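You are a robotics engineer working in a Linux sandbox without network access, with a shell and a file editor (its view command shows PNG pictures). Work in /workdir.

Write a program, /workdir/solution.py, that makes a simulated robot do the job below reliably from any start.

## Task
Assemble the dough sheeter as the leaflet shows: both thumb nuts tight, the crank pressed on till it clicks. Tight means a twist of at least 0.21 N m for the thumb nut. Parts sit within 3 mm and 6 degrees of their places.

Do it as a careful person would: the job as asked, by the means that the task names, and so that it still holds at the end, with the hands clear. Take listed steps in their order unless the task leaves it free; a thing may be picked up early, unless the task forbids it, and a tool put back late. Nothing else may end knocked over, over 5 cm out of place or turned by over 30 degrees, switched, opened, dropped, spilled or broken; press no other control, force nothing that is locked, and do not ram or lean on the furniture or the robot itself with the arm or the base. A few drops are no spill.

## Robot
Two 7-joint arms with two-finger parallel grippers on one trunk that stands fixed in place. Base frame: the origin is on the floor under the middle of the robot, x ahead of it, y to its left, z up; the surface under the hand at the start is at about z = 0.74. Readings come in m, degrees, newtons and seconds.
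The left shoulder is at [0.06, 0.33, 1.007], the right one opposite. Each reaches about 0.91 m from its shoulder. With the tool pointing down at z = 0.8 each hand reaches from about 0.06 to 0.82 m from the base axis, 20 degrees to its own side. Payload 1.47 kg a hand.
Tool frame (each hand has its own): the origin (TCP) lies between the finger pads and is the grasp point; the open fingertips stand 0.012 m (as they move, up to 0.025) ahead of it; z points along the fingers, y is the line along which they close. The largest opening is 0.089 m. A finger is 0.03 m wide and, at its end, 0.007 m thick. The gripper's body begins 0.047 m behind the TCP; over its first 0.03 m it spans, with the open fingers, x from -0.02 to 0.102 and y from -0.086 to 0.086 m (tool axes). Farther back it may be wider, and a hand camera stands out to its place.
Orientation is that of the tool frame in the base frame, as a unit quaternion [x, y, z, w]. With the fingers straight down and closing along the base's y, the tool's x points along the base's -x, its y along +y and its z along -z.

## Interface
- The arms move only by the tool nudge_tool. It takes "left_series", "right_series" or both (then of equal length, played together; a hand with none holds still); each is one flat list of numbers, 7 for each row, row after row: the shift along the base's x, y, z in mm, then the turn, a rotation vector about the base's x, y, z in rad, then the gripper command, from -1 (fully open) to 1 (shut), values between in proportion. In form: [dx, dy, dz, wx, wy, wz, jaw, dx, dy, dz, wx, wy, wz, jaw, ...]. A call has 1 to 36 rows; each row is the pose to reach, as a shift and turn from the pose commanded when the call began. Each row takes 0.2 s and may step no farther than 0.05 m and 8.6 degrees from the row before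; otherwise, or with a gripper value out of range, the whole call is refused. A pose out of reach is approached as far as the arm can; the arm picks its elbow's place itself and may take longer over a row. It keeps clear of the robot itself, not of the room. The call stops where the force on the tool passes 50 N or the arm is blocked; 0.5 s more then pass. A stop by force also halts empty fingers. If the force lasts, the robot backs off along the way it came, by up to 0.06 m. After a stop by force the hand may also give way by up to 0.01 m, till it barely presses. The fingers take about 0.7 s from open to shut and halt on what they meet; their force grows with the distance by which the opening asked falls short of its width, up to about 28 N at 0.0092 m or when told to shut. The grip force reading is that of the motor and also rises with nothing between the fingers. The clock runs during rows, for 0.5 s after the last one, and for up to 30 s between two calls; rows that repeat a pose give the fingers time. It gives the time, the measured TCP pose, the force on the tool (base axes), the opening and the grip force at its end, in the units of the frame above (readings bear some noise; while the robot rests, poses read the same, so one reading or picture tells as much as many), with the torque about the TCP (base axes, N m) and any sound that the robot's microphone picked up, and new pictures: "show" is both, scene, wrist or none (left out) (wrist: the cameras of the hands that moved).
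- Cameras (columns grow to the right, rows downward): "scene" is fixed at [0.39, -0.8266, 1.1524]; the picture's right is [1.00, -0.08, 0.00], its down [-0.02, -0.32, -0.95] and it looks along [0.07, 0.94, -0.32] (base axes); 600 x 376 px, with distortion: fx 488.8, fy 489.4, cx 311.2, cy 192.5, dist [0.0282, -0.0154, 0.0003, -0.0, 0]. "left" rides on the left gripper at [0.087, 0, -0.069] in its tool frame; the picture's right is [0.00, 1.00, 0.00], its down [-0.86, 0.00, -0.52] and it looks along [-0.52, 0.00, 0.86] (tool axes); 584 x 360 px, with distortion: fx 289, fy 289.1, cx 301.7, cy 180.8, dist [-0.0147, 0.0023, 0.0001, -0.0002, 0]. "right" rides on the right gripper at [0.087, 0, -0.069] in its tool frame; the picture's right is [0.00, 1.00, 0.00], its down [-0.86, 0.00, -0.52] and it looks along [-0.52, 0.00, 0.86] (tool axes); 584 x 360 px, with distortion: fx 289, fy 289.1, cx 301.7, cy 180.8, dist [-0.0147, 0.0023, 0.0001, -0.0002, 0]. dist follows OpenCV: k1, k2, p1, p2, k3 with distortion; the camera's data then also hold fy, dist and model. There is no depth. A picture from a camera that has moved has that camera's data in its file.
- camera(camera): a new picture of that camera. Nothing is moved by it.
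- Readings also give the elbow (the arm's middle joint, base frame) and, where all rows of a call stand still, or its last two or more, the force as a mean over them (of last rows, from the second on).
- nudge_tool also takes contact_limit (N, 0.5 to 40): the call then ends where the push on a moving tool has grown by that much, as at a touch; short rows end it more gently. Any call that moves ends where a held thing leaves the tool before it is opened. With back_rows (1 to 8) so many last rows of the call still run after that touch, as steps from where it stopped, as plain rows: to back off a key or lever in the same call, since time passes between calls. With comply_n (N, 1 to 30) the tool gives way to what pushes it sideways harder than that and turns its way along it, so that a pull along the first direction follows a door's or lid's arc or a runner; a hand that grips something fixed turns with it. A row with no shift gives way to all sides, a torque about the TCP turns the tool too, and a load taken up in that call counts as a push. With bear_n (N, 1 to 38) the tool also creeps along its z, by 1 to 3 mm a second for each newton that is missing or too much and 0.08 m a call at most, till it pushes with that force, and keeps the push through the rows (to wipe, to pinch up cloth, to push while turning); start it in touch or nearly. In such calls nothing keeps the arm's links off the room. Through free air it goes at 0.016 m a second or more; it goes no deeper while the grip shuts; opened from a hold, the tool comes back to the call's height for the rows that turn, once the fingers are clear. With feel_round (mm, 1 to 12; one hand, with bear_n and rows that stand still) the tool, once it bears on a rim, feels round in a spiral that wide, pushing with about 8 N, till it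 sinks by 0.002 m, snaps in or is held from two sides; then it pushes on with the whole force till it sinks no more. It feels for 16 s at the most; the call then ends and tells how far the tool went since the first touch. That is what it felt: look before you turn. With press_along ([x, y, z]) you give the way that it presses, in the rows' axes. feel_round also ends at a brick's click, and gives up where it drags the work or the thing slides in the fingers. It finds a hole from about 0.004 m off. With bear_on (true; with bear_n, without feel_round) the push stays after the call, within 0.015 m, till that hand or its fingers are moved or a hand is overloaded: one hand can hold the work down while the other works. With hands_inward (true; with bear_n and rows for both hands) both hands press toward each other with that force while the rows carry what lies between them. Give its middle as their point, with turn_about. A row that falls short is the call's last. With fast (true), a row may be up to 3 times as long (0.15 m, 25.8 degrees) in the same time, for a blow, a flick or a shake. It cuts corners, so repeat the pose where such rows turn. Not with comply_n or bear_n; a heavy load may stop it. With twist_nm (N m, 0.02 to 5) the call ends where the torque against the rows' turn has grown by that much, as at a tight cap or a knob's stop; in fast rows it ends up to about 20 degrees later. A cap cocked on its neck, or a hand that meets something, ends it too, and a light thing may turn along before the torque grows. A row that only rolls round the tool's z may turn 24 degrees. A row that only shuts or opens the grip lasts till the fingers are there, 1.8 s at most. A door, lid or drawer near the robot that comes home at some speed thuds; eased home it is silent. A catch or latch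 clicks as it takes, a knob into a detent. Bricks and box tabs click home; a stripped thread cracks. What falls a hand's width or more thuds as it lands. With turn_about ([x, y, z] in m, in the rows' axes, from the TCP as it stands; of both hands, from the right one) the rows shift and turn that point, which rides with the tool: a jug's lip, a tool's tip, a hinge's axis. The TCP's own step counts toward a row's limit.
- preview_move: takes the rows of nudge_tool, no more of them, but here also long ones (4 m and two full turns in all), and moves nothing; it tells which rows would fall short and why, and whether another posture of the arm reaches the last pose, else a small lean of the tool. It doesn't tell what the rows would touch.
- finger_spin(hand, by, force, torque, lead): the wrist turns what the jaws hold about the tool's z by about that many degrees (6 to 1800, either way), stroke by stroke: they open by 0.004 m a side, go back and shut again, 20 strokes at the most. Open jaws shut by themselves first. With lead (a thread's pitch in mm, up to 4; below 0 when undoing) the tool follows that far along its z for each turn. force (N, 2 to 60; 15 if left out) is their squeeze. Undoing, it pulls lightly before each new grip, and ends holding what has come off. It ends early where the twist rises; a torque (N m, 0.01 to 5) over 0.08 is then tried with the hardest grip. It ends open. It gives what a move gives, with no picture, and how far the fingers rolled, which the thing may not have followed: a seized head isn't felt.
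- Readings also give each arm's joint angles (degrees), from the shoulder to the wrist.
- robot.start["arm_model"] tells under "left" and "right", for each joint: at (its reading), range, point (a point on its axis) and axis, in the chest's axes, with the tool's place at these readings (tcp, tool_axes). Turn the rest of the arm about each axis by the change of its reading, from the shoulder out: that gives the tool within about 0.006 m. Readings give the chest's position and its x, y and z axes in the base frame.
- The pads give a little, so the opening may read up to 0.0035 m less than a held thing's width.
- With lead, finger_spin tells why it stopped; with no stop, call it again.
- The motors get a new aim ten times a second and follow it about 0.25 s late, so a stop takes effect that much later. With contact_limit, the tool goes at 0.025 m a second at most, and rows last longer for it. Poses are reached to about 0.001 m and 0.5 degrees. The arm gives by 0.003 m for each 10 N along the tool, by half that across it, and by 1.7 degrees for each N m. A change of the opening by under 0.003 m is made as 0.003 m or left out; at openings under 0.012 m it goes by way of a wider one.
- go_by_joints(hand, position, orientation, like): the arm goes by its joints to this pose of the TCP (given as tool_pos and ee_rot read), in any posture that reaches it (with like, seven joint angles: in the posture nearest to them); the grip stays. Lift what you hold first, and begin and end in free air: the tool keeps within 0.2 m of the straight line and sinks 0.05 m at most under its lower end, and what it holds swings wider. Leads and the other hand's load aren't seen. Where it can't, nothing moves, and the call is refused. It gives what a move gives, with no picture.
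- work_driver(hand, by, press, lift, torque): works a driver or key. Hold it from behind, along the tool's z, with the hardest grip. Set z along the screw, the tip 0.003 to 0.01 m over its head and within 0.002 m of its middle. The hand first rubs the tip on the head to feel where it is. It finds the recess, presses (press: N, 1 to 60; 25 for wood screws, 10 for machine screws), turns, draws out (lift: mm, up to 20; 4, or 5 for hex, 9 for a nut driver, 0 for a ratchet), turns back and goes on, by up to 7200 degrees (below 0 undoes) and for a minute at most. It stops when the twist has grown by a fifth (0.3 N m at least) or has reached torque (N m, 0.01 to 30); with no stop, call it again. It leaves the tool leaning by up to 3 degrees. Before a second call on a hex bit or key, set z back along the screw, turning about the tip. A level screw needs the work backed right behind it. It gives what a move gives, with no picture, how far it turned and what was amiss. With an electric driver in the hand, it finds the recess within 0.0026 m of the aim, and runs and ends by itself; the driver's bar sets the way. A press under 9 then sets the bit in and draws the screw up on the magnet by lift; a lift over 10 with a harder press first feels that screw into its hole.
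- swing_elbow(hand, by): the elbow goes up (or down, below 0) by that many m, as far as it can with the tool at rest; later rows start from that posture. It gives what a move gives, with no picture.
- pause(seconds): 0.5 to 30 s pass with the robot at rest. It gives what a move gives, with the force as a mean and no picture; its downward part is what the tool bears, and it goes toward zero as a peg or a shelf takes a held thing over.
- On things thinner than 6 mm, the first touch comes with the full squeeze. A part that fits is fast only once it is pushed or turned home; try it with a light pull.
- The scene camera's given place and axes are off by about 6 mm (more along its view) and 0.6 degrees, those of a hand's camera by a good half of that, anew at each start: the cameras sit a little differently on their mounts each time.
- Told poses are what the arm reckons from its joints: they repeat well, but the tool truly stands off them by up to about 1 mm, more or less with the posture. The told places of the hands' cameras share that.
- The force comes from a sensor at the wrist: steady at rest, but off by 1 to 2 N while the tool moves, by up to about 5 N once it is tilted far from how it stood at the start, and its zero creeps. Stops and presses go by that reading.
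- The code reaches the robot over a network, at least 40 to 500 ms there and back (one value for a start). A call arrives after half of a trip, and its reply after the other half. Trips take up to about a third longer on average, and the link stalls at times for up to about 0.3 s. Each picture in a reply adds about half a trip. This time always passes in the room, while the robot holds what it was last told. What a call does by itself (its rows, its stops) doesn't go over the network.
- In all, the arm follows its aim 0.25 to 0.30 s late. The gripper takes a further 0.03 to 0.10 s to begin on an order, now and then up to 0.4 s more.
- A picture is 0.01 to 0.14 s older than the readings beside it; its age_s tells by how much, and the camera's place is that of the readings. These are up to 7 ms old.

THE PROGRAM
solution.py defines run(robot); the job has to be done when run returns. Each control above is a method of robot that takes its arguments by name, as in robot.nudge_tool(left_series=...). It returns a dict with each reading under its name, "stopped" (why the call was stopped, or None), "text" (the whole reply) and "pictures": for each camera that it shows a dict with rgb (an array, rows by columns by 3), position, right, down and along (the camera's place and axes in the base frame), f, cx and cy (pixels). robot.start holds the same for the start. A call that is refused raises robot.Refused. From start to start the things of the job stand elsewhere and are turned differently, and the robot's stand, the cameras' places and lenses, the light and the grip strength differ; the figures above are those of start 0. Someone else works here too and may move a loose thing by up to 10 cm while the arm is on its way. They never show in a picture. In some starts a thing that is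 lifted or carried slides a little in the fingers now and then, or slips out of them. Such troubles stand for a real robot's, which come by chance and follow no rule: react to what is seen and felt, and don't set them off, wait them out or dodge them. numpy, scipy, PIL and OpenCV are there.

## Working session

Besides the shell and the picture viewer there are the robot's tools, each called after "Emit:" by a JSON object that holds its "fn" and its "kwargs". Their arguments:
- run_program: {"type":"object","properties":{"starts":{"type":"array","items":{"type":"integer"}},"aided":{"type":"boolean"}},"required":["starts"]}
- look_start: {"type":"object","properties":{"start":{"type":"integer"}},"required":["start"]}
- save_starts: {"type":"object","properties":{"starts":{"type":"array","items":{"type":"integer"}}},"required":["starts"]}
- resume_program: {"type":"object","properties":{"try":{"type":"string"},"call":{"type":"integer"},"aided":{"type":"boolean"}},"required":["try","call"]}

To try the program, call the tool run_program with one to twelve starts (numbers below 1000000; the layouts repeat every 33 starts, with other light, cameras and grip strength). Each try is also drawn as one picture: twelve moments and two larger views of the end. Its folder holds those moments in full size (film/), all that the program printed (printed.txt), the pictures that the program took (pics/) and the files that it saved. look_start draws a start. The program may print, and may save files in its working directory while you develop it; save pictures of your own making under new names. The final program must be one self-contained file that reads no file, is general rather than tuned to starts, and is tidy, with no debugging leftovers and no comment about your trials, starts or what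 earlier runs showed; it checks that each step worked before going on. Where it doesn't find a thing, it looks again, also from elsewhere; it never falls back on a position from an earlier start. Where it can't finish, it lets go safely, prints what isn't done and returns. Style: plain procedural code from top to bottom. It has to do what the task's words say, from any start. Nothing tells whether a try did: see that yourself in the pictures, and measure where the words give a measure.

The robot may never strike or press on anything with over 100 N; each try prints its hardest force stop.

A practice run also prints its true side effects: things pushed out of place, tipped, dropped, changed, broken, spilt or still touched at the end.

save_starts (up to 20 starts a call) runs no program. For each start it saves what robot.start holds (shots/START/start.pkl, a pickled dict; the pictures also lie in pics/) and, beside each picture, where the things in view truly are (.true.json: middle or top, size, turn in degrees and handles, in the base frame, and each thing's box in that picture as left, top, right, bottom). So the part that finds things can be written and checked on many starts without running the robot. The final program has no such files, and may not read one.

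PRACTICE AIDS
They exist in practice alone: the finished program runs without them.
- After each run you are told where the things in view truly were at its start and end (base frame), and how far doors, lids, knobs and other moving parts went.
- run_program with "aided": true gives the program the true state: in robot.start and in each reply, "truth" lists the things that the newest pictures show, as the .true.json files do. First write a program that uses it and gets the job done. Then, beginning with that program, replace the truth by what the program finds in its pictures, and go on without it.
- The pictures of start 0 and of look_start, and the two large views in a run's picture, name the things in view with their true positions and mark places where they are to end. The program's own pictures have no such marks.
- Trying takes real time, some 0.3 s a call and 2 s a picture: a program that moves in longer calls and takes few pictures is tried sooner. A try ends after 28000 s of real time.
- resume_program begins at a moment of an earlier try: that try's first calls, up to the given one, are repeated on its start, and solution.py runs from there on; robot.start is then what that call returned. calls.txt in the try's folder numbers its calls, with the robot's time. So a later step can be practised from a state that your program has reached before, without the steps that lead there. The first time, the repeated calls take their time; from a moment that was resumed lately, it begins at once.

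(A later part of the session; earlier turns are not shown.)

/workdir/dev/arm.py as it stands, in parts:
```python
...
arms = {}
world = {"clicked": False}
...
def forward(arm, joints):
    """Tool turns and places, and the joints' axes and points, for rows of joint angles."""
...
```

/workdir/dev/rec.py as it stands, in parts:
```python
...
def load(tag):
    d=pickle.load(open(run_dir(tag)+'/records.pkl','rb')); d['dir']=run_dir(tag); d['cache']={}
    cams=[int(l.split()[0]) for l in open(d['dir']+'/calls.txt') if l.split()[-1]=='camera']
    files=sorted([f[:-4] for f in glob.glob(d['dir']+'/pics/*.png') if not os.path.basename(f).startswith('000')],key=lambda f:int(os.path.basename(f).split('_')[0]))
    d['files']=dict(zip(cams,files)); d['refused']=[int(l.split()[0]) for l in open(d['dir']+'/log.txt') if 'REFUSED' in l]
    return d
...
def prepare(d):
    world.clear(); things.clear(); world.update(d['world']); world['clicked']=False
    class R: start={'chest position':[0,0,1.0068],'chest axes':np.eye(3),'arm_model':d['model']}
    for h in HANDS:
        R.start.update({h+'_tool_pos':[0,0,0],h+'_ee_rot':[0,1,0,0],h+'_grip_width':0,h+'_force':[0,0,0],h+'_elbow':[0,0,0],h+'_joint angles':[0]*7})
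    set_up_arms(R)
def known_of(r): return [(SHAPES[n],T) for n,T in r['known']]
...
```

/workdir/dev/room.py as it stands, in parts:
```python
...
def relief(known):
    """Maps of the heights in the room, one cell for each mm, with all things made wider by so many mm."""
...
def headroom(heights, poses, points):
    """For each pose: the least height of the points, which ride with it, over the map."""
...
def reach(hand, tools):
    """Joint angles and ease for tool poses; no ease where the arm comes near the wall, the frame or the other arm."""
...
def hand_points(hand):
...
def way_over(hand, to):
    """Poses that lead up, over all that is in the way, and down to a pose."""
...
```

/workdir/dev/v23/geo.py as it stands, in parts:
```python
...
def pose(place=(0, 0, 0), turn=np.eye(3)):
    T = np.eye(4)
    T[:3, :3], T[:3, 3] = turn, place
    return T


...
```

```bash
cd /workdir/dev; cat find.py; cat dbg.py rec.py
```

```text
from plan import *

# ----------------------------------------------------------------------------------------------------------------
# Looking round
# ----------------------------------------------------------------------------------------------------------------

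KIT = ["white roller", "steel roller", "top bridge", "crank handle", "flour duster"] + 2 * [
    "bottom bearing", "middle bearing", "top bearing", "feed plate", "thumb nut"]
# Points to look at on a hand's own side of the frame (x, y), for a first look round and for a wider one.
ROUNDS = ([(60, 200), (60, 400), (-110, 380), (-110, 170)],
          [(-150, 20), (160, 60), (170, 300), (60, 520), (-140, 520), (-30, 280), (0, 60)])
# How far the rollers, and the crank with them, can slide along their axes.
END_PLAY = 3.0


def loose(name=None):
    return [thing for thing in things if thing["state"] == "loose" and name in (None, thing["name"])]


def missing():
    names = list(KIT)
    for thing in things:
        names.remove(thing["name"])
    return names


def nearer_hand(point):
    return min(HANDS, key=lambda hand: np.linalg.norm(point - arms[hand]["points"][0]))


def best_find(name, views, middle, reach, heights):
    scenes = [scene(view, [body for body in bodies() if body[0]["name"] != name]) for view in views]
    finds = [search(name, seed, showing(scenes, seed)) for seed in seeds(name, scenes, middle, reach, heights)[:3]]
    return max((found for found in finds if found["share"] > 0.33), key=lambda found: found["merit"], default=None)


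def find_leaflet(views):
    found = best_find("leaflet", views, apply(world["frame"], (330, 0, 0)), (150, 350), (40, 100))
    if found:
        world["leaflet"] = found["pose"]


def find_frame():
    """Looks at the table from high up, from further places if need be, till the frame shows."""
    views = []
    for x, y, pitch in ((430, 230, 15), (400, 200, 35), (330, 260, 0)):
        for hand in HANDS[::-1]:
            target = np.array((x, y * SIDES[hand], 1230)) + 500 * rot(Y, pitch) @ -Z * (-1, 1, 1)
            if travel(hand, looking_at(target, 180, -pitch, 500), rest=2):
                views.append(look(hand))
        found = best_find("frame", views, (550, 0), (350, 450), (30,)) if views else None
        if found:
            world["frame"] = found["pose"] @ pose(turn=rot(Z, 180 * (found["pose"][0, 0] < 0)))
            find_leaflet(views)
            return True
    return False


def circle_frame(hand, distance, pitches):
    take_turn(hand)
    views = []
    for pitch in pitches:
        views += filter(None, [look_at(hand, apply(world["frame"], 50 * Z), distance, pitch, views)])
    return views


def calibration_views(hand):
    """Looks at the frame from three sides, and learns from that how the hand's camera sits."""
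    for attempt in range(3):
        arms[hand]["mount"] = np.eye(4)
        views = circle_frame(hand, 260 + 25 * attempt, (10, 40, 40))
        sightings = [refind("frame", world["frame"], [scene(view, [])], (10, 10, 8, 0.5, 0.5, 2), (5, 5, 5, 2, 2, 2))[0]
                     for view in views]
        if len(views) > 1:
            frame, slip = calibrate(hand, views, sightings)
            if slip < 0.8:
                return views, frame
    return views, world["frame"]


def look_round(hand, spots, pitch=15):
    take_turn(hand)
    return list(filter(None, (look_at(hand, apply(world["frame"], (x, y * SIDES[hand], 0)), 330, pitch)
                              for x, y in spots)))


def survey():
    """Finds the frame, the leaflet and the parts."""
    if not find_frame():
        return False
    views, frames = [], []
    for hand in HANDS[::-1]:
        near, world["frame"] = calibration_views(hand)
        views, frames = views + near + look_round(hand, ROUNDS[0]), frames + [world["frame"]]
    world["frame"] = twisted(frames[0], twist_between(*frames) / 2)
    find_leaflet(views)
    find(views, missing(), apply(world["frame"], (-10, 0, 0)), (230, 520))
    return True


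def in_full_sight(view, thing):
    pixels = project(view, apply(thing["pose"], SHAPES[thing["name"]]["corners"]))[0]
    return (in_picture(view, pixels).all() and not view["covered"][tuple(pixels.astype(int).T[::-1])].any()
            and hidden(view["eye"][:3, 3], core_of(thing), bodies(thing)).mean() < 0.2)


def drop_stale(views, *left_out):
    """Forgets the loose things that the views show to be gone from their places."""
    scenes = [scene(view, bodies(*loose())) for view in views]
    for thing in loose():
        verdicts = [judge(thing["name"], thing["pose"][None], [seen], 0)
                    for seen in scenes if in_full_sight(seen, thing)]
        shares = [earned[0] / possible[0] for earned, possible in verdicts if possible[0] > 60]
        if shares and max(shares) < 0.03 and not any(thing is other for other in left_out):
            lose(thing)


def lose(thing):
    things[:] = [other for other in things if other is not thing]
    world["last seen", thing["name"]] = centre_of(thing)


def hunt(name):
    """Looks for a part that isn't where it was last known to be: near there first, then all over the table."""
    last = world.pop(("last seen", name), None)
    if last is not None:
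        hand, views = nearer_hand(last), []
        take_turn(hand)
        for _ in range(2):
            views += filter(None, [look_at(hand, np.r_[last[:2], board_level()], 330, 25, views)])
        drop_stale(views)
        find(views, missing(), last, (240, 240))
    for spots, pitch in ((ROUNDS[0], 15), (None, 45), (ROUNDS[1], 15), (ROUNDS[0] + ROUNDS[1], 40)):
        for hand in sorted(HANDS, key=lambda hand: hand != world["turn"]):
            if name in missing() and spots:
                views = look_round(hand, spots, pitch)
                drop_stale(views)
                find(views, missing(), apply(world["frame"], (20, 290 * SIDES[hand], 0)), (260, 370))
            elif name in missing():
                views = circle_frame(hand, 280, (15, pitch, pitch))
                find(views, missing(), world["frame"][:3, 3], (130, 150), (12, 35, 60, 85, 110, 135))
    return name not in missing()


def inspect(thing):
    """Takes a close look at a loose thing, and tells whether it was there."""
    name, centre, views = thing["name"], centre_of(thing), []
    hand, distance = nearer_hand(centre), 190 if SHAPES[name]["radius"] < 50 else 250
    seed = apply(thing["pose"], SHAPES[name]["pieces"][-1].mean(axis=0)) if name == "crank handle" else centre
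    take_turn(hand)
    for count in (2, 1):
        for _ in range(count):
            views += filter(None, [look_at(hand, centre, distance, 30, views, thing)])
        if not views:
            return True
        scenes = [scene(view, bodies(thing)) for view in views]
        found = search(name, seed, scenes, True)
        T, share = refind(name, thing["pose"], scenes, (3, 3, 3, 5, 5, 5), (2, 2, 2, 4, 4, 4))
        if judge(name, T[None], scenes)[0][0] > 1.1 * found["merit"]:
            found.update(pose=T, share=share)
        if found["share"] > 0.38:
            break
    there = found["share"] > 0.3
    if there:
        thing.update(found)
    else:
        lose(thing)
    drop_stale(views, thing)
    find(views, missing(), centre, (160, 160))
    return there


def frame_in(view):
    """The frame's pose as a view shows it, or else the bridge on it. Where the board has slid, that is noted."""
    arm, narrow = arms[view["hand"]], (1.2, 1.2, 1, 0.15, 0.15, 0.3)
    held = [(SHAPES[arm["held"]["name"]], view["tool"] @ arm["in hand"])] if arm["held"] else []
    bridges = [thing for thing in things if thing["name"] == "top bridge" and thing["state"] == "mounted"]
    for name, seat, enough in [("frame", np.eye(4), 250)] + [("top bridge", thing["seat"], 90) for thing in bridges]:
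        known = held + [body for body in bodies() if body[0]["name"] != name]
        if len(seen_edges(view, SHAPES[name], world["frame"] @ seat, known)) >= enough:
            T, share = refind(name, world["frame"] @ seat, [scene(view, known)], (6, 10, 0, 0, 0, 1.2), narrow)
            if share > 0.33:
                slide = twist_between(world["frame"], T @ inverse(seat)) * (1, 1, 0, 0, 0, 1)
                world["frame"] = twisted(world["frame"], slide * np.clip(np.linalg.norm(slide[:2]) / 2.5, 0.15, 1))
                return T @ inverse(seat)
    known = held + [body for body in bodies() if body[0]["name"] != "frame"]
    return fit(SHAPES["frame"], world["frame"], [view], (3, 2, 1.5, 1.5), spread(narrow[:3], narrow[3:]), known)[0]


def see_in_hand(view):
    """Corrects where the held part sits between the fingers; tells whether it showed."""
    arm = arms[view["hand"]]
    T, share = refind(arm["held"]["name"], view["tool"] @ arm["in hand"], [scene(view, bodies(), 0.7)],
                      (6, 0, 8, 0, 13, 0), (1.2, 0.5, 1.5, 0.7, 3, 0.7), view["tool"][:3, :3])
    if share > 0.24:
        arm["in hand"] = inverse(view["tool"]) @ T
    return share > 0.24


def see_in_seat(hand, thing, seat):
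    """Where a part that was let go at a seat now is, in the frame's axes; None if it doesn't show there."""
    name, views, seen, before = thing["name"], [], None, thing["pose"]
    wide = {"crank handle": (2, 6, 2, 2, 40, 2)}.get(name, (3, 3, 14, 6, 6, 5))
    narrow = {"crank handle": (0.7, 2, 0.7, 1, 10, 1)}.get(name, (1, 1, 2, 1.5, 1.5, 1.5))
    take_turn(hand)
    for _ in range(3):
        thing["pose"] = world["frame"] @ seat
        view = look_at(hand, centre_of(thing), 180 if SHAPES[name]["radius"] < 50 else 240, 45, views, thing)
        if view:
            shown = frame_in(view)
            view["eye"] = world["frame"] @ inverse(shown) @ view["eye"]
            views.append(view)
            scenes = [scene(view, bodies(thing), 0.7) for view in views]
            T, share = refind(name, world["frame"] @ seat, scenes, wide, narrow)
            seen = inverse(world["frame"]) @ T if share > 0.26 else None
            if share > 0.36 and sits(name, seen, seat):
                break
    thing["pose"] = before if seen is None else world["frame"] @ seen
    return seen


def sits(name, T, seat):
    """Whether a part at pose T (frame's axes) is in a seat; a nut may be anywhere on its stud's thread."""
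    if T is None:
        return False
    off = T[:3, 3] - seat[:3, 3]
    if name == "thumb nut":
        off[2] = T[2, 3] - np.clip(T[2, 3], NUT_DOWN, NUT_ON_STUD + 1)
    if name == "crank handle":
        off[1] -= np.clip(off[1], -END_PLAY, 0)
    axes = [Y] if name == "crank handle" else [ROUND[name]] if name in ROUND else [X, Z]
    return np.linalg.norm(off) < 2.6 and all((T[:3, :3] @ axis) @ axis > np.cos(np.radians(5)) for axis in axes)
import pickle, time, traceback
RECORDS=[]; POSTURES=[]; T0=time.time(); NOW=[0,0]; DEPTH=[0]; LAST=['']; TRUTH=[]
np.set_printoptions(suppress=True,linewidth=200)
def fmt(x):
    if isinstance(x,np.ndarray):
        if x.shape==(4,4):
            T=inverse(world['frame'])@x if 'frame' in world and x[2,3]>500 else x
            return f"<{' '.join(f'{v:.1f}' for v in T[:3,3])}|{' '.join(f'{v:.0f}' for v in np.degrees(rotvec(T[:3,:3])))}>"
        return '['+' '.join(f'{v:.1f}' for v in x.ravel()[:8])+']'
    if isinstance(x,(float,np.floating)): return f'{x:.2f}'
    if isinstance(x,dict):
        if 'image' in x: return f"view{x.get('call')}"
        if 'grip' in x: return f"({x['hand']} c{x['cost']:.1f} {fmt(x['grip'])} tool{fmt(x['pose']@x['grip']['pose'])} spot={fmt(x['spot'])})"
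        if 'width' in x: return f"grip(w{x['width']:.0f} c{x['cost']:.1f} tip{fmt(apply(x['pose'],Z*fingertip(x['width'])))} z{fmt(x['pose'][:3,2])})"
        if 'name' in x: return f"{x['name']}{fmt(x['pose'])}s{x.get('share',0):.2f}"
        return '{}'
    if isinstance(x,(list,tuple)): return '('+', '.join(fmt(v) for v in x)+')'
    return str(x)
def log(*a):
    with open('log.txt','a') as f: print(f'{NOW[1]:4d} {NOW[0]:4.0f}'+' '*DEPTH[0],*[fmt(x) for x in a],file=f)
def tw(A,B): t=twist_between(A,B); return np.r_[t[:3],np.degrees(t[3:])]
def brief(r):
    return ' | '.join(l[:170].replace('the force on the tool changed by as much as was asked','TOUCH') for l in r['text'].split('\n')[1:] if not l.startswith(('left','right','chest','head pan'))).replace('; the commanded pose now lies on the row\'s line, as far along as the tool got','').replace('; the commanded pose is now the measured one','')
LIMIT=[2600,1e9]
class Abort(Exception): pass
class Logged:
    def __init__(s,robot): s.r=robot; s.start=robot.start; s.Refused=robot.Refused
    def __getattr__(s,k):
        f=getattr(s.r,k)
        def g(**a):
            NOW[1]+=1
            if NOW[0]>LIMIT[0] or NOW[0]>LIMIT[1]: raise Abort()
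            try: r=f(**a)
            except s.Refused as e: log('REFUSED',k,str(e)[:200]); raise
            NOW[0]=r.get('t',NOW[0]); LAST[0]=r['text']
            if r.get('truth'): TRUTH[:]=r['truth']
            if 'left_elbow' in r:
                POSTURES.append((NOW[1],k,*[np.array(r[h+q]) for h in HANDS for q in ('_joint angles','_elbow')]))
                if 'frame' in world and wall()-1000*r['left_elbow'][1]<ELBOW_BULK+8: log('ELBOW',wall()-1000*r['left_elbow'][1])
            if r.get('stopped') or 'leant' in r['text'] or 'heard' in r['text'] or k=='finger_spin' or 'bear_n' in a:
                hs=[h for h in HANDS if h+'_series' in a or a.get('hand')==h or a.get('contact_limit',0)>21]
                b=brief(r); b='TOUCH' if b.endswith('TOUCH') and 'heard' not in b else b
                log('>>',k if k!='nudge_tool' else '',b,*[x for h in hs for x in (h,'at',1000*np.array(r[h+'_tool_pos'])-world.get('frame',np.eye(4))[:3,3],'F',np.array(r[h+'_force']),'w',1000*r[h+'_grip_width'])])
            return r
        return g
def meta(v): return {k:v[k] for k in ('K','eye','tool','opening','hand','call')}
def truth_gap(name,T):
    c=apply(T,middle_of(name)); ts=[t for t in TRUTH if t['name']==name]
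    if not ts or name=='frame': return ''
    t=min(ts,key=lambda t:np.linalg.norm(1000*np.array(t['centre'])-c))
    return f"err{fmt(c-1000*np.array(t['centre']))}t{t['tilt']}"
def trace(name,pre=False,when=None):
    f=globals()[name]
    def g(*a,**k):
        if pre: log(name+':',*a); DEPTH[0]+=1
        try: r=f(*a,**k)
        finally: DEPTH[0]-=pre
        if pre: log('='+name,r)
        elif when is None or when(r): log(name,*a,'->',r)
        return r
    globals()[name]=g
def instrument():
    G=globals(); old={k:G[k] for k in ('look','refind','search','set_jaws','run')}
    def look(h): v=old['look'](h); v['call']=NOW[1]; return v
    def refind(name,T,scenes,*a):
        r=old['refind'](name,T,scenes,*a); log('refind',name,[s['call'] for s in scenes],tw(T,r[0]),r[1],truth_gap(name,r[0]))
        RECORDS.append(dict(kind='refind',truth=list(TRUTH),name=name,start=T,pose=r[0],share=r[1],args=a,views=[meta(s) for s in scenes],known=[(b[0]['name'],b[1]) for b in scenes[0]['known']],frame=world.get('frame'))); return r
    def search(name,seed,scenes,thorough=False):
        r=old['search'](name,seed,scenes,thorough)
        if thorough: log('search',r,r['flat'],truth_gap(name,r['pose']))
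        if scenes: RECORDS.append(dict(kind='search',truth=list(TRUTH),name=name,seed=seed,pose=r['pose'],share=r['share'],thorough=thorough,views=[meta(s) for s in scenes],known=[(b[0]['name'],b[1]) for b in scenes[0]['known']],frame=world.get('frame')))
        return r
    def set_jaws(h,w): r=old['set_jaws'](h,w); log('jaws',h,w,'->',arms[h]['opening'],'F',arms[h]['force']); return r
    def run(robot):
        try: old['run'](Logged(robot))
        except Abort: log('ABORT'); print('aborted')
        except BaseException: log(traceback.format_exc()); raise
        finally:
            log('END real',time.time()-T0,'cpu',time.process_time(),'MB',__import__('resource').getrusage(0).ru_maxrss//1024)
            pickle.dump(dict(records=RECORDS,postures=POSTURES,things=things,world={k:v for k,v in world.items() if k!='robot'},model=robot.start['arm_model']),open('records.pkl','wb'))
    G.update(look=look,refind=refind,search=search,set_jaws=set_jaws,run=run)
    for n in 'survey install inspect hunt pick_up set_down put_in release make_fast bear brace tighten move_aside push_crank_home press_crank make_room drag_clear lift_off'.split(): trace(n,True)
    for n in 'plan line_up choose_goal see_in_seat straighten lose by_joints other_spot plan_drag'.split(): trace(n)
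    eb=G['end_brace']
    def end_brace(): log('end_brace',arms['left']['tool'],arms['left']['aim'],arms['left']['force']); eb(); log('parked',arms['left']['tool'],arms['left']['aim'])
    G['end_brace']=end_brace
    fs=G['falls_short']
    def falls_short(h,p):
        r=fs(h,p)
        if r: log('falls_short',h,arms[h]['joints'],p[-1],LAST[0][:260].replace('\n',' | '))
        return r
    G['falls_short']=falls_short
    trace('travel',when=lambda r:not r); trace('look_at',when=lambda r:r is None)
    fi=G['install']
    def install(n,s): LIMIT[1]=NOW[0]+(650 if n=='thumb nut' else 420); r=fi(n,s); LIMIT[1]=1e9; return r
    G['install']=install
    f=G['find']
    def find(views,names,*a):
        r=f(views,names,*a)
        if names: log('find',names if len(names)<5 else len(names),'->',r if len(r)<5 else len(r))
        return r
    G['find']=find
instrument()
import pickle,json,glob,sys,os
from job import *
from tools import overlay,around,sheet
def run_dir(tag):
    r,s=tag.split('_'); return f'/workdir/runs/{int(r):03d}_start{s}'
def load(tag):
    d=pickle.load(open(run_dir(tag)+'/records.pkl','rb')); d['dir']=run_dir(tag); d['cache']={}
    cams=[int(l.split()[0]) for l in open(d['dir']+'/calls.txt') if l.split()[-1]=='camera']
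    files=sorted([f[:-4] for f in glob.glob(d['dir']+'/pics/*.png') if not os.path.basename(f).startswith('000')],key=lambda f:int(os.path.basename(f).split('_')[0]))
    d['files']=dict(zip(cams,files)); d['refused']=[int(l.split()[0]) for l in open(d['dir']+'/log.txt') if 'REFUSED' in l]
    return d
def view_of(d,m):
    key=m['call']
    if key not in d['cache']:
        f=d['files'][key-sum(k<key for k in d['refused'])]
        p=json.load(open(f+'.json')); p['rgb']=cv2.imread(f+'.png')[:,:,::-1]
        d['cache'][key]=make_view(p)['image']
    v=dict(m,image=d['cache'][key]); v['covered']=finger_mask(v); return v
def prepare(d):
    world.clear(); things.clear(); world.update(d['world']); world['clicked']=False
    class R: start={'chest position':[0,0,1.0068],'chest axes':np.eye(3),'arm_model':d['model']}
    for h in HANDS:
        R.start.update({h+'_tool_pos':[0,0,0],h+'_ee_rot':[0,1,0,0],h+'_grip_width':0,h+'_force':[0,0,0],h+'_elbow':[0,0,0],h+'_joint angles':[0]*7})
    set_up_arms(R)
def known_of(r): return [(SHAPES[n],T) for n,T in r['known']]
def scenes_of(d,r):
    if r['frame'] is not None: world['frame']=r['frame']
    return [scene(view_of(d,m),known_of(r)) for m in r['views']]
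def recs(d,call,name=None,kind=None):
    return [r for r in d['records'] if r['views'][-1]['call']==call and (r['name']!='frame' if name is None else r['name']==name) and kind in (None,r['kind'])]
def draw(v,name,T,known=(),half=None,size=420,plain=False):
    c=apply(T,middle_of(name)); dep=project(v,c)[1]
    half=half or min(260,1.5*np.linalg.norm(np.ptp(SHAPES[name]['corners'],axis=0))/2*289/dep+15)
    return overlay(v,[] if plain else [(SHAPES[name],T)],scale=size/2/half,crop=around(v,c,half),others=known,gain=1.15)
if __name__=='__main__':
    d=load(sys.argv[1]); ims=[]; labels=[]
    for a in sys.argv[2:]:
        call,_,name=a.partition(':'); r=recs(d,int(call),name or None)[-1]
        v=view_of(d,r['views'][-1]); ims.append(draw(v,r['name'],r['pose'],known_of(r))); labels.append(f"{call} {r['name']} {r['share']:.2f}")
    sheet(ims,min(3,len(ims)),labels=labels)
```

```bash
cd /workdir/runs/025_start130; grep -n "" log.txt | awk '$2>=455 && $2<=520' | cut -c1-260 | head -60; ls film; sed -n 475,495p calls.txt
```

```text
297: 456  866   refind top bearing (456) [-0.5 -2.3 -2.0 -0.2 0.3 -0.4] 0.56 err[-0.5 -1.7 -0.5]t90
298: 459  872   jaws right 0 -> 25.30 F [0.4 0.2 0.4]
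299: 459  872   lift_off: right
300: 461  879   =lift_off True
301: 461  879  =pick_up True
302: 461  879  set_down: right <0.0 -220.0 11.5|-52 -91 91>
303: 464  883   REFUSED go_by_joints it found no way there; nothing moved
304: 464  883   by_joints right <-162.5 76.5 346.1|152 97 -0> -> None
305: 464  883   straighten right -> None
306: 467  891   refind top bearing (467) [0.0 -0.1 -0.6 -0.0 -0.1 0.1] 0.65 err[-1.1 -0.6 -0.0]t90
307: 469  895   >>  TOUCH right at [5.6 -228.7 30.0] F [0.5 0.0 0.4] w 25.30
308: 470  896   jaws right 33.00 -> 32.50 F [0.2 0.1 0.0]
309: 472  899  =set_down None
310: 472  899  inspect: top bearing<0.2 -220.4 9.9|-53 -91 90>s0.00
311: 478  908   search top bearing<0.5 -220.0 10.4|-53 -91 91>s0.60 True err[-0.4 -0.2 1.2]t90
312: 478  908   refind top bearing (475, 478) [0.3 0.4 0.4 -0.2 -0.3 0.2] 0.54 err[-0.4 -0.3 1.1]t90
313: 478  908  =inspect True
314: 478  908  plan top bearing<0.5 -220.0 10.4|-53 -91 91>s0.60 <0.0 85.0 110.7|0 0 0> -> (left c9.5 grip(w34 c1.7 tip[0.0 -1.2 2.2] z[0.0 -0.9 -0.5]) tool<-12.0 -227.1 30.3|-39 146 10> spot=<90.0 150.0 12.5|-0 0 -0>)
315: 478  908  pick_up: left top bearing<0.5 -220.0 10.4|-53 -91 91>s0.60 <0.5 -220.0 10.4|81 -47 -47> grip(w34 c1.7 tip[0.0 -1.2 2.2] z[0.0 -0.9 -0.5])
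316: 485  930   >>  stops so far: 1, the hardest at 50 N | stopped in row 6 (left hand): the force on the tool passed its limit at 50 N (the readings are from after the stop) left at [-32.0 -158.4 131.5] F [-0.8 -0.5 -0.5] w 53.20
317: 485  930   travel left <-31.5 -238.3 69.2|-39 146 10> -> False
318: 485  930  =pick_up False
319: 485  930  inspect: top bearing<0.5 -220.0 10.4|-53 -91 91>s0.60
320: 491  945   by_joints right <-96.1 -509.3 346.2|174 -45 -0> -> None
321: 491  945   straighten right -> None
322: 493  950   >>  TOUCH right at [11.9 -212.4 127.1] F [-0.4 -2.6 4.7] w 88.00
323: 493  950   travel right <9.7 -217.6 104.1|-178 -23 -2> -> False
324: 497  954   >>  TOUCH right at [11.2 -214.4 127.9] F [0.0 -1.9 4.6] w 88.50
325: 497  954   travel right <8.7 -215.3 104.1|-174 -46 -2> -> False
326: 499  957   >>  stops so far: 2, the hardest at 50 N | stopped in row 7 (right hand): the force on the tool passed its limit at 50 N (the readings are from after the stop) right at [12.9 -216.5 120.4] F [2.8 -8.2 0.2] w 87.20
327: 499  957   travel right <10.0 -220.0 104.1|180 -0 2> -> False
328: 499  957   look_at right [425.6 -190.2 764.2] 190 30 () top bearing<0.5 -220.0 10.4|-53 -91 91>s0.60 -> None
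329: 503  962   >>  TOUCH right at [9.7 -216.3 124.2] F [-0.2 -2.7 6.9] w 87.20
330: 503  962   travel right <9.7 -217.6 104.1|-178 -23 -2> -> False
331: 505  964   >>  stops so far: 3, the hardest at 50 N | stopped in row 5 (right hand): the force on the tool passed its limit at 50 N (the readings are from after the stop) right at [10.8 -215.9 122.0] F [0.6 -4.3 3.7] w 87.20
332: 505  964   travel right <10.0 -220.0 104.1|180 -0 2> -> False
333: 509  969   >>  TOUCH right at [11.1 -215.6 122.5] F [1.0 -5.1 3.9] w 87.20
334: 509  969   travel right <8.7 -215.3 104.1|-174 -46 -2> -> False
335: 509  969   look_at right [425.6 -190.2 764.2] 190 30 () top bearing<0.5 -220.0 10.4|-53 -91 91>s0.60 -> None
336: 509  969  =inspect True
337: 509  969  plan top bearing<0.5 -220.0 10.4|-53 -91 91>s0.60 <0.0 85.0 110.7|0 0 0> -> (left c15.4 grip(w34 c1.7 tip[0.0 -1.2 2.2] z[0.0 -0.9 -0.5]) tool<-12.0 -227.1 30.3|-39 146 10> spot=<90.0 150.0 12.5|-0 0 -0>)
338: 509  969  pick_up: left top bearing<0.5 -220.0 10.4|-53 -91 91>s0.60 <0.5 -220.0 10.4|81 -47 -47> grip(w34 c1.7 tip[0.0 -1.2 2.2] z[0.0 -0.9 -0.5])
339: 515  989   >>  stops so far: 4, the hardest at 50 N | stopped in row 6 (left hand): the force on the tool passed its limit at 50 N (the readings are from after the stop) left at [-31.7 -179.1 137.9] F [-2.0 1.4 -1.0] w 46.70
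340: 515  989   travel left <-31.5 -238.3 69.2|-39 146 10> -> False
341: 515  989  =pick_up False
342: 515  989  inspect: top bearing<0.5 -220.0 10.4|-53 -91 91>s0.60
00_0s.png
01_38s.png
02_74s.png
03_111s.png
04_193s.png
05_275s.png
06_430s.png
07_608s.png
08_791s.png
09_928s.png
10_1093s.png
11_1242s.png
475 907.6 s nudge_tool
476 907.8 s camera
477 917.0 s swing_elbow
478 917.2 s preview_move
479 921.2 s nudge_tool
480 921.5 s preview_move
481 925.7 s nudge_tool
482 928.0 s nudge_tool
483 929.9 s nudge_tool
484 930.2 s preview_move
485 935.8 s nudge_tool
486 937.5 s nudge_tool
487 939.0 s swing_elbow
488 940.3 s nudge_tool
489 944.6 s go_by_joints
490 948.6 s nudge_tool
491 949.9 s nudge_tool
492 950.2 s preview_move
493 951.7 s nudge_tool
494 953.2 s nudge_tool
495 954.4 s nudge_tool
```

```bash
cd /workdir/dev; export OMP_NUM_THREADS=1 OPENBLAS_NUM_THREADS=1; cat > q1.py <<'E'
from rec import *
np.set_printoptions(suppress=True,linewidth=200,precision=0)
d=load('25_130'); prepare(d)
fr=[r['frame'] for r in d['records'] if r['views'][-1]['call']<480][-1]
print(fr.round(3))
for n,k,jl,el,jr,er in d['postures']:
    if 465<=n<=492:
        t,p,ax,pts=forward(arms['left'],jl[None])
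        print(n,k,jl,'elbow',1000*el-fr[:3,3],'wrist',pts[0,5]-fr[:3,3],'tool',p[0]-fr[:3,3],'z',(100*t[0][:,2]),'x',100*t[0][:,0])
E
python3 q1.py
```

```text
[[  1.  -0.  -0. 424.]
 [  0.   1.  -0.  30.]
 [  0.   0.   1. 754.]
 [  0.   0.   0.   1.]]
465 nudge_tool [ -4. -36. -15. 127.  -9.  88. -15.] elbow [-497.  305.  520.] wrist [-167.  409.  583.] tool [-94. 430. 336.] z [  -0.    0. -100.] x [100.   1.  -0.]
466 nudge_tool [ -4. -36. -15. 127.  -9.  88. -15.] elbow [-497.  305.  520.] wrist [-167.  409.  583.] tool [-94. 430. 336.] z [  -0.    0. -100.] x [100.   1.  -0.]
468 nudge_tool [ -4. -36. -15. 127.  -9.  88. -15.] elbow [-497.  305.  520.] wrist [-167.  409.  583.] tool [-94. 430. 336.] z [  -0.    0. -100.] x [100.   1.  -0.]
469 nudge_tool [ -4. -36. -15. 127.  -9.  88. -15.] elbow [-497.  305.  520.] wrist [-167.  409.  583.] tool [-94. 430. 336.] z [  -0.    0. -100.] x [100.   1.  -0.]
470 nudge_tool [ -4. -36. -15. 127.  -9.  88. -15.] elbow [-497.  305.  520.] wrist [-167.  409.  583.] tool [-94. 430. 336.] z [  -0.    0. -100.] x [100.   1.  -0.]
471 nudge_tool [ -4. -36. -15. 127.  -9.  88. -15.] elbow [-497.  305.  520.] wrist [-167.  409.  583.] tool [-94. 430. 336.] z [  -0.    0. -100.] x [100.   1.  -0.]
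472 nudge_tool [ -4. -36. -15. 127.  -9.  88. -15.] elbow [-497.  305.  520.] wrist [-167.  409.  583.] tool [-94. 430. 336.] z [  -0.    0. -100.] x [100.   1.  -0.]
474 nudge_tool [ -4. -36. -15. 127.  -9.  88. -15.] elbow [-497.  305.  520.] wrist [-167.  409.  583.] tool [-94. 430. 336.] z [  -0.    0. -100.] x [100.   1.  -0.]
477 nudge_tool [ -4. -36. -15. 127.  -9.  88. -15.] elbow [-497.  305.  520.] wrist [-167.  409.  583.] tool [-94. 430. 336.] z [  -0.    0. -100.] x [100.   1.  -0.]
479 swing_elbow [ -4. -36. -15. 127.  -9.  88. -15.] elbow [-497.  305.  520.] wrist [-167.  409.  583.] tool [-94. 430. 336.] z [  -0.    0. -100.] x [100.   1.  -0.]
481 nudge_tool [ -4. -36. -15. 127.  -9.  88. -15.] elbow [-497.  305.  520.] wrist [-167.  409.  583.] tool [-94. 430. 336.] z [  -0.    0. -100.] x [100.   1.  -0.]
483 nudge_tool [ 22. -35.   8. 146.  -6.  63. -28.] elbow [-485.  340.  522.] wrist [-178.  177.  474.] tool [-69. 163. 241.] z [ 18.  11. -98.] x [ 51. -86.   0.]
484 nudge_tool [ 31.   4.  26. 124. -29.  56. -34.] elbow [-319.  246.  542.] wrist [-150.  -25.  399.] tool [-49. -51. 162.] z [ 32.  19. -93.] x [-26. -93. -28.]
485 nudge_tool [ 40.  27.  28. 100. -43.  66. -44.] elbow [-247.  169.  493.] wrist [-135. -140.  368.] tool [ -32. -158.  131.] z [ 39.  22. -89.] x [-57. -70. -43.]
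487 nudge_tool [  5. -42.  -5. 138.  -6.  80. -22.] elbow [-522.  319.  504.] wrist [-174.  310.  546.] tool [-81. 317. 305.] z [   7.    5. -100.] x [ 91. -42.   4.]
488 nudge_tool [ -5. -36. -14. 127.  -8.  88. -16.] elbow [-495.  301.  521.] wrist [-165.  409.  582.] tool [-94. 430. 334.] z [  -1.   -0. -100.] x [100.   0.  -1.]
489 swing_elbow [ -5. -36. -14. 127.  -8.  88. -16.] elbow [-495.  301.  521.] wrist [-166.  409.  582.] tool [-93. 430. 335.] z [  -0.    0. -100.] x [100.   0.  -0.]
490 nudge_tool [ -5. -36. -14. 127.  -8.  88. -16.] elbow [-495.  301.  521.] wrist [-166.  409.  582.] tool [-94. 430. 335.] z [  -1.    0. -100.] x [100.   0.  -1.]
491 go_by_joints [ -5. -36. -14. 127.  -8.  88. -16.] elbow [-495.  301.  521.] wrist [-166.  409.  582.] tool [-94. 430. 335.] z [  -1.    0. -100.] x [100.   0.  -1.]
492 nudge_tool [ -5. -36. -14. 127.  -8.  88. -16.] elbow [-495.  301.  521.] wrist [-166.  409.  582.] tool [-94. 430. 335.] z [  -1.    0. -100.] x [100.   0.  -1.]
```

```bash
cd /workdir/dev; export OMP_NUM_THREADS=1 OPENBLAS_NUM_THREADS=1; cat > q2.py <<'E'
from rec import *
np.set_printoptions(suppress=True,linewidth=200,precision=0)
d=load('25_130'); prepare(d)
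r=[r for r in d['records'] if r['views'][-1]['call']==478][-1]
fr=r['frame']; world['frame']=fr
known=known_of(r)
import room
room.bodies=lambda *a: known
arm=arms['left']
jl=[p for p in d['postures'] if p[0]==481][0][2]
t,p,ax,pts=forward(arm,jl[None])
arm['aim']=arm['tool']=pose(p[0],t[0]); arm['joints']=jl; arm['opening']=89; arm['asked']=43
to=fr@pose((-31.5,-238.3,69.2),Rotation.from_rotvec(np.radians([-39,146,10])).as_matrix())
rise,across,fall=way_over('left',to)
print(len(rise),len(across),len(fall))
H=relief(known)
for T in across+fall:
    print(T[:3,3]-fr[:3,3],100*T[:3,2],100*T[:3,0],headroom(H[0],T,hand_points('left')),headroom(H[18],T,hand_points('left')),reach('left',T))
for n,k,jl,el,jr,er in d['postures']:
    if 483<=n<=485:
        t,p,ax,pts=forward(arm,jl[None]); T=pose(p[0],t[0])
        print(n,T[:3,3]-fr[:3,3],100*T[:3,2],100*T[:3,0],headroom(H[0],T,hand_points('left')),headroom(H[18],T,hand_points('left')))
E
python3 q2.py
```

```text
0 26 1
[-94. 430. 336.] [  -0.    0. -100.] [100.   1.  -0.] [324.] [324.] (array([[-26., -34.,   0., 128.,  -0.,  87., -25.]]), array([48.]))
[-92. 404. 336.] [   2.    1. -100.] [ 99. -10.   1.] [323.] [323.] (array([[-20., -37.,   0., 129.,  -0.,  87., -26.]]), array([47.]))
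[-89. 377. 325.] [   3.    2. -100.] [ 98. -20.   3.] [312.] [312.] (array([[-15., -40.,   0., 133.,  -1.,  84., -27.]]), array([43.]))
[-87. 350. 315.] [   5.    3. -100.] [ 95. -31.   4.] [300.] [300.] (array([[ -9., -42.,   0., 136.,  -1.,  82., -27.]]), array([40.]))
[-84. 323. 304.] [   7.    4. -100.] [ 91. -40.   5.] [288.] [288.] (array([[ -3., -43.,   0., 139.,  -2.,  80., -26.]]), array([37.]))
[-82. 297. 293.] [  9.   5. -99.] [ 87. -50.   5.] [276.] [276.] (array([[  3., -44.,   0., 141.,  -3.,  78., -26.]]), array([35.]))
[-79. 270. 283.] [ 11.   6. -99.] [ 81. -59.   5.] [264.] [264.] (array([[ 10., -43.,   0., 143.,  -5.,  75., -25.]]), array([33.]))
[-77. 243. 272.] [ 12.   7. -99.] [ 74. -67.   4.] [252.] [252.] (array([[ 16., -42.,   0., 144.,  -6.,  72., -24.]]), array([32.]))
[-74. 216. 261.] [ 14.   8. -99.] [ 67. -74.   3.] [241.] [241.] (array([[ 21., -41.,   0., 145.,  -8.,  70., -24.]]), array([31.]))
[-71. 190. 251.] [ 16.   9. -98.] [ 59. -81.   2.] [215.] [191.] (array([[ 27., -38.,   0., 146., -10.,  67., -24.]]), array([30.]))
[-69. 163. 240.] [ 18.  10. -98.] [ 50. -86.   0.] [189.] [178.] (array([[ 32., -35.,   0., 145., -12.,  64., -24.]]), array([31.]))
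[-66. 136. 229.] [ 19.  11. -97.] [ 41. -91.  -2.] [206.] [171.] (array([[ 36., -31.,   0., 145., -13.,  62., -24.]]), array([31.]))
[-64. 109. 219.] [ 21.  12. -97.] [ 32. -95.  -5.] [188.] [101.] (array([[ 40., -26.,   0., 143., -15.,  59., -24.]]), array([33.]))
[-61.  83. 208.] [ 23.  13. -96.] [ 22. -97.  -8.] [85.] [83.] (array([[ 43., -22.,   0., 141., -18.,  57., -25.]]), array([35.]))
[-59.  56. 197.] [ 25.  14. -96.] [ 12. -99. -11.] [82.] [76.] (array([[ 47., -17.,   0., 139., -20.,  56., -27.]]), array([37.]))
[-56.  29. 187.] [ 26.  15. -95.] [  2. -99. -15.] [71.] [69.] (array([[ 49., -12.,   0., 136., -22.,  54., -28.]]), array([40.]))
[-54.   2. 176.] [ 28.  16. -95.] [ -7. -98. -19.] [59.] [57.] (array([[ 52.,  -7.,   0., 133., -23.,  54., -30.]]), array([43.]))
[-51. -24. 165.] [ 30.  17. -94.] [-17. -96. -23.] [48.] [46.] (array([[ 54.,  -1.,   0., 129., -25.,  53., -32.]]), array([47.]))
[-49. -51. 163.] [ 31.  18. -93.] [-26. -93. -27.] [35.] [12.] (array([[ 57.,   3.,   0., 124., -26.,  55., -36.]]), array([52.]))
[-46. -78. 163.] [ 33.  19. -92.] [-35. -88. -31.] [40.] [15.] (array([[ 59.,   7.,   0., 119., -27.,  57., -40.]]), array([55.]))
[ -44. -105.  160.] [ 35.  20. -92.] [-44. -83. -35.] [63.] [40.] (array([[ 61.,  12.,   0., 113., -28.,  58., -44.]]), array([56.]))
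[ -41. -131.  132.] [ 36.  21. -91.] [-51. -77. -38.] [96.] [88.] (array([[ 62.,  19.,   0., 109., -30.,  57., -46.]]), array([55.]))
[ -38. -158.  112.] [ 38.  22. -90.] [-58. -70. -42.] [88.] [80.] (array([[ 63.,  25.,   0., 103., -31.,  58., -50.]]), array([56.]))
[ -36. -185.  101.] [ 40.  23. -89.] [-65. -62. -45.] [79.] [61.] (array([[ 65.,  31.,   0.,  96., -32.,  60., -55.]]), array([58.]))
[ -33. -212.   91.] [ 41.  24. -88.] [-70. -53. -47.] [70.] [51.] (array([[ 66.,  37.,   0.,  89., -32.,  62., -60.]]), array([50.]))
[ -31. -238.   88.] [ 43.  24. -87.] [-75. -44. -49.] [33.] [33.] (array([[ 68.,  42.,   0.,  80., -32.,  66., -67.]]), array([-90.]))
[ -31. -238.   69.] [ 43.  24. -87.] [-75. -44. -49.] [15.] [15.] (array([[ 68.,  44.,   0.,  80., -33.,  64., -66.]]), array([-90.]))
483 [-69. 163. 241.] [ 18.  11. -98.] [ 51. -86.   0.] [190.] [179.]
484 [-49. -51. 162.] [ 32.  19. -93.] [-26. -93. -28.] [35.] [11.]
485 [ -32. -158.  131.] [ 39.  22. -89.] [-57. -70. -43.] [107.] [100.]
```

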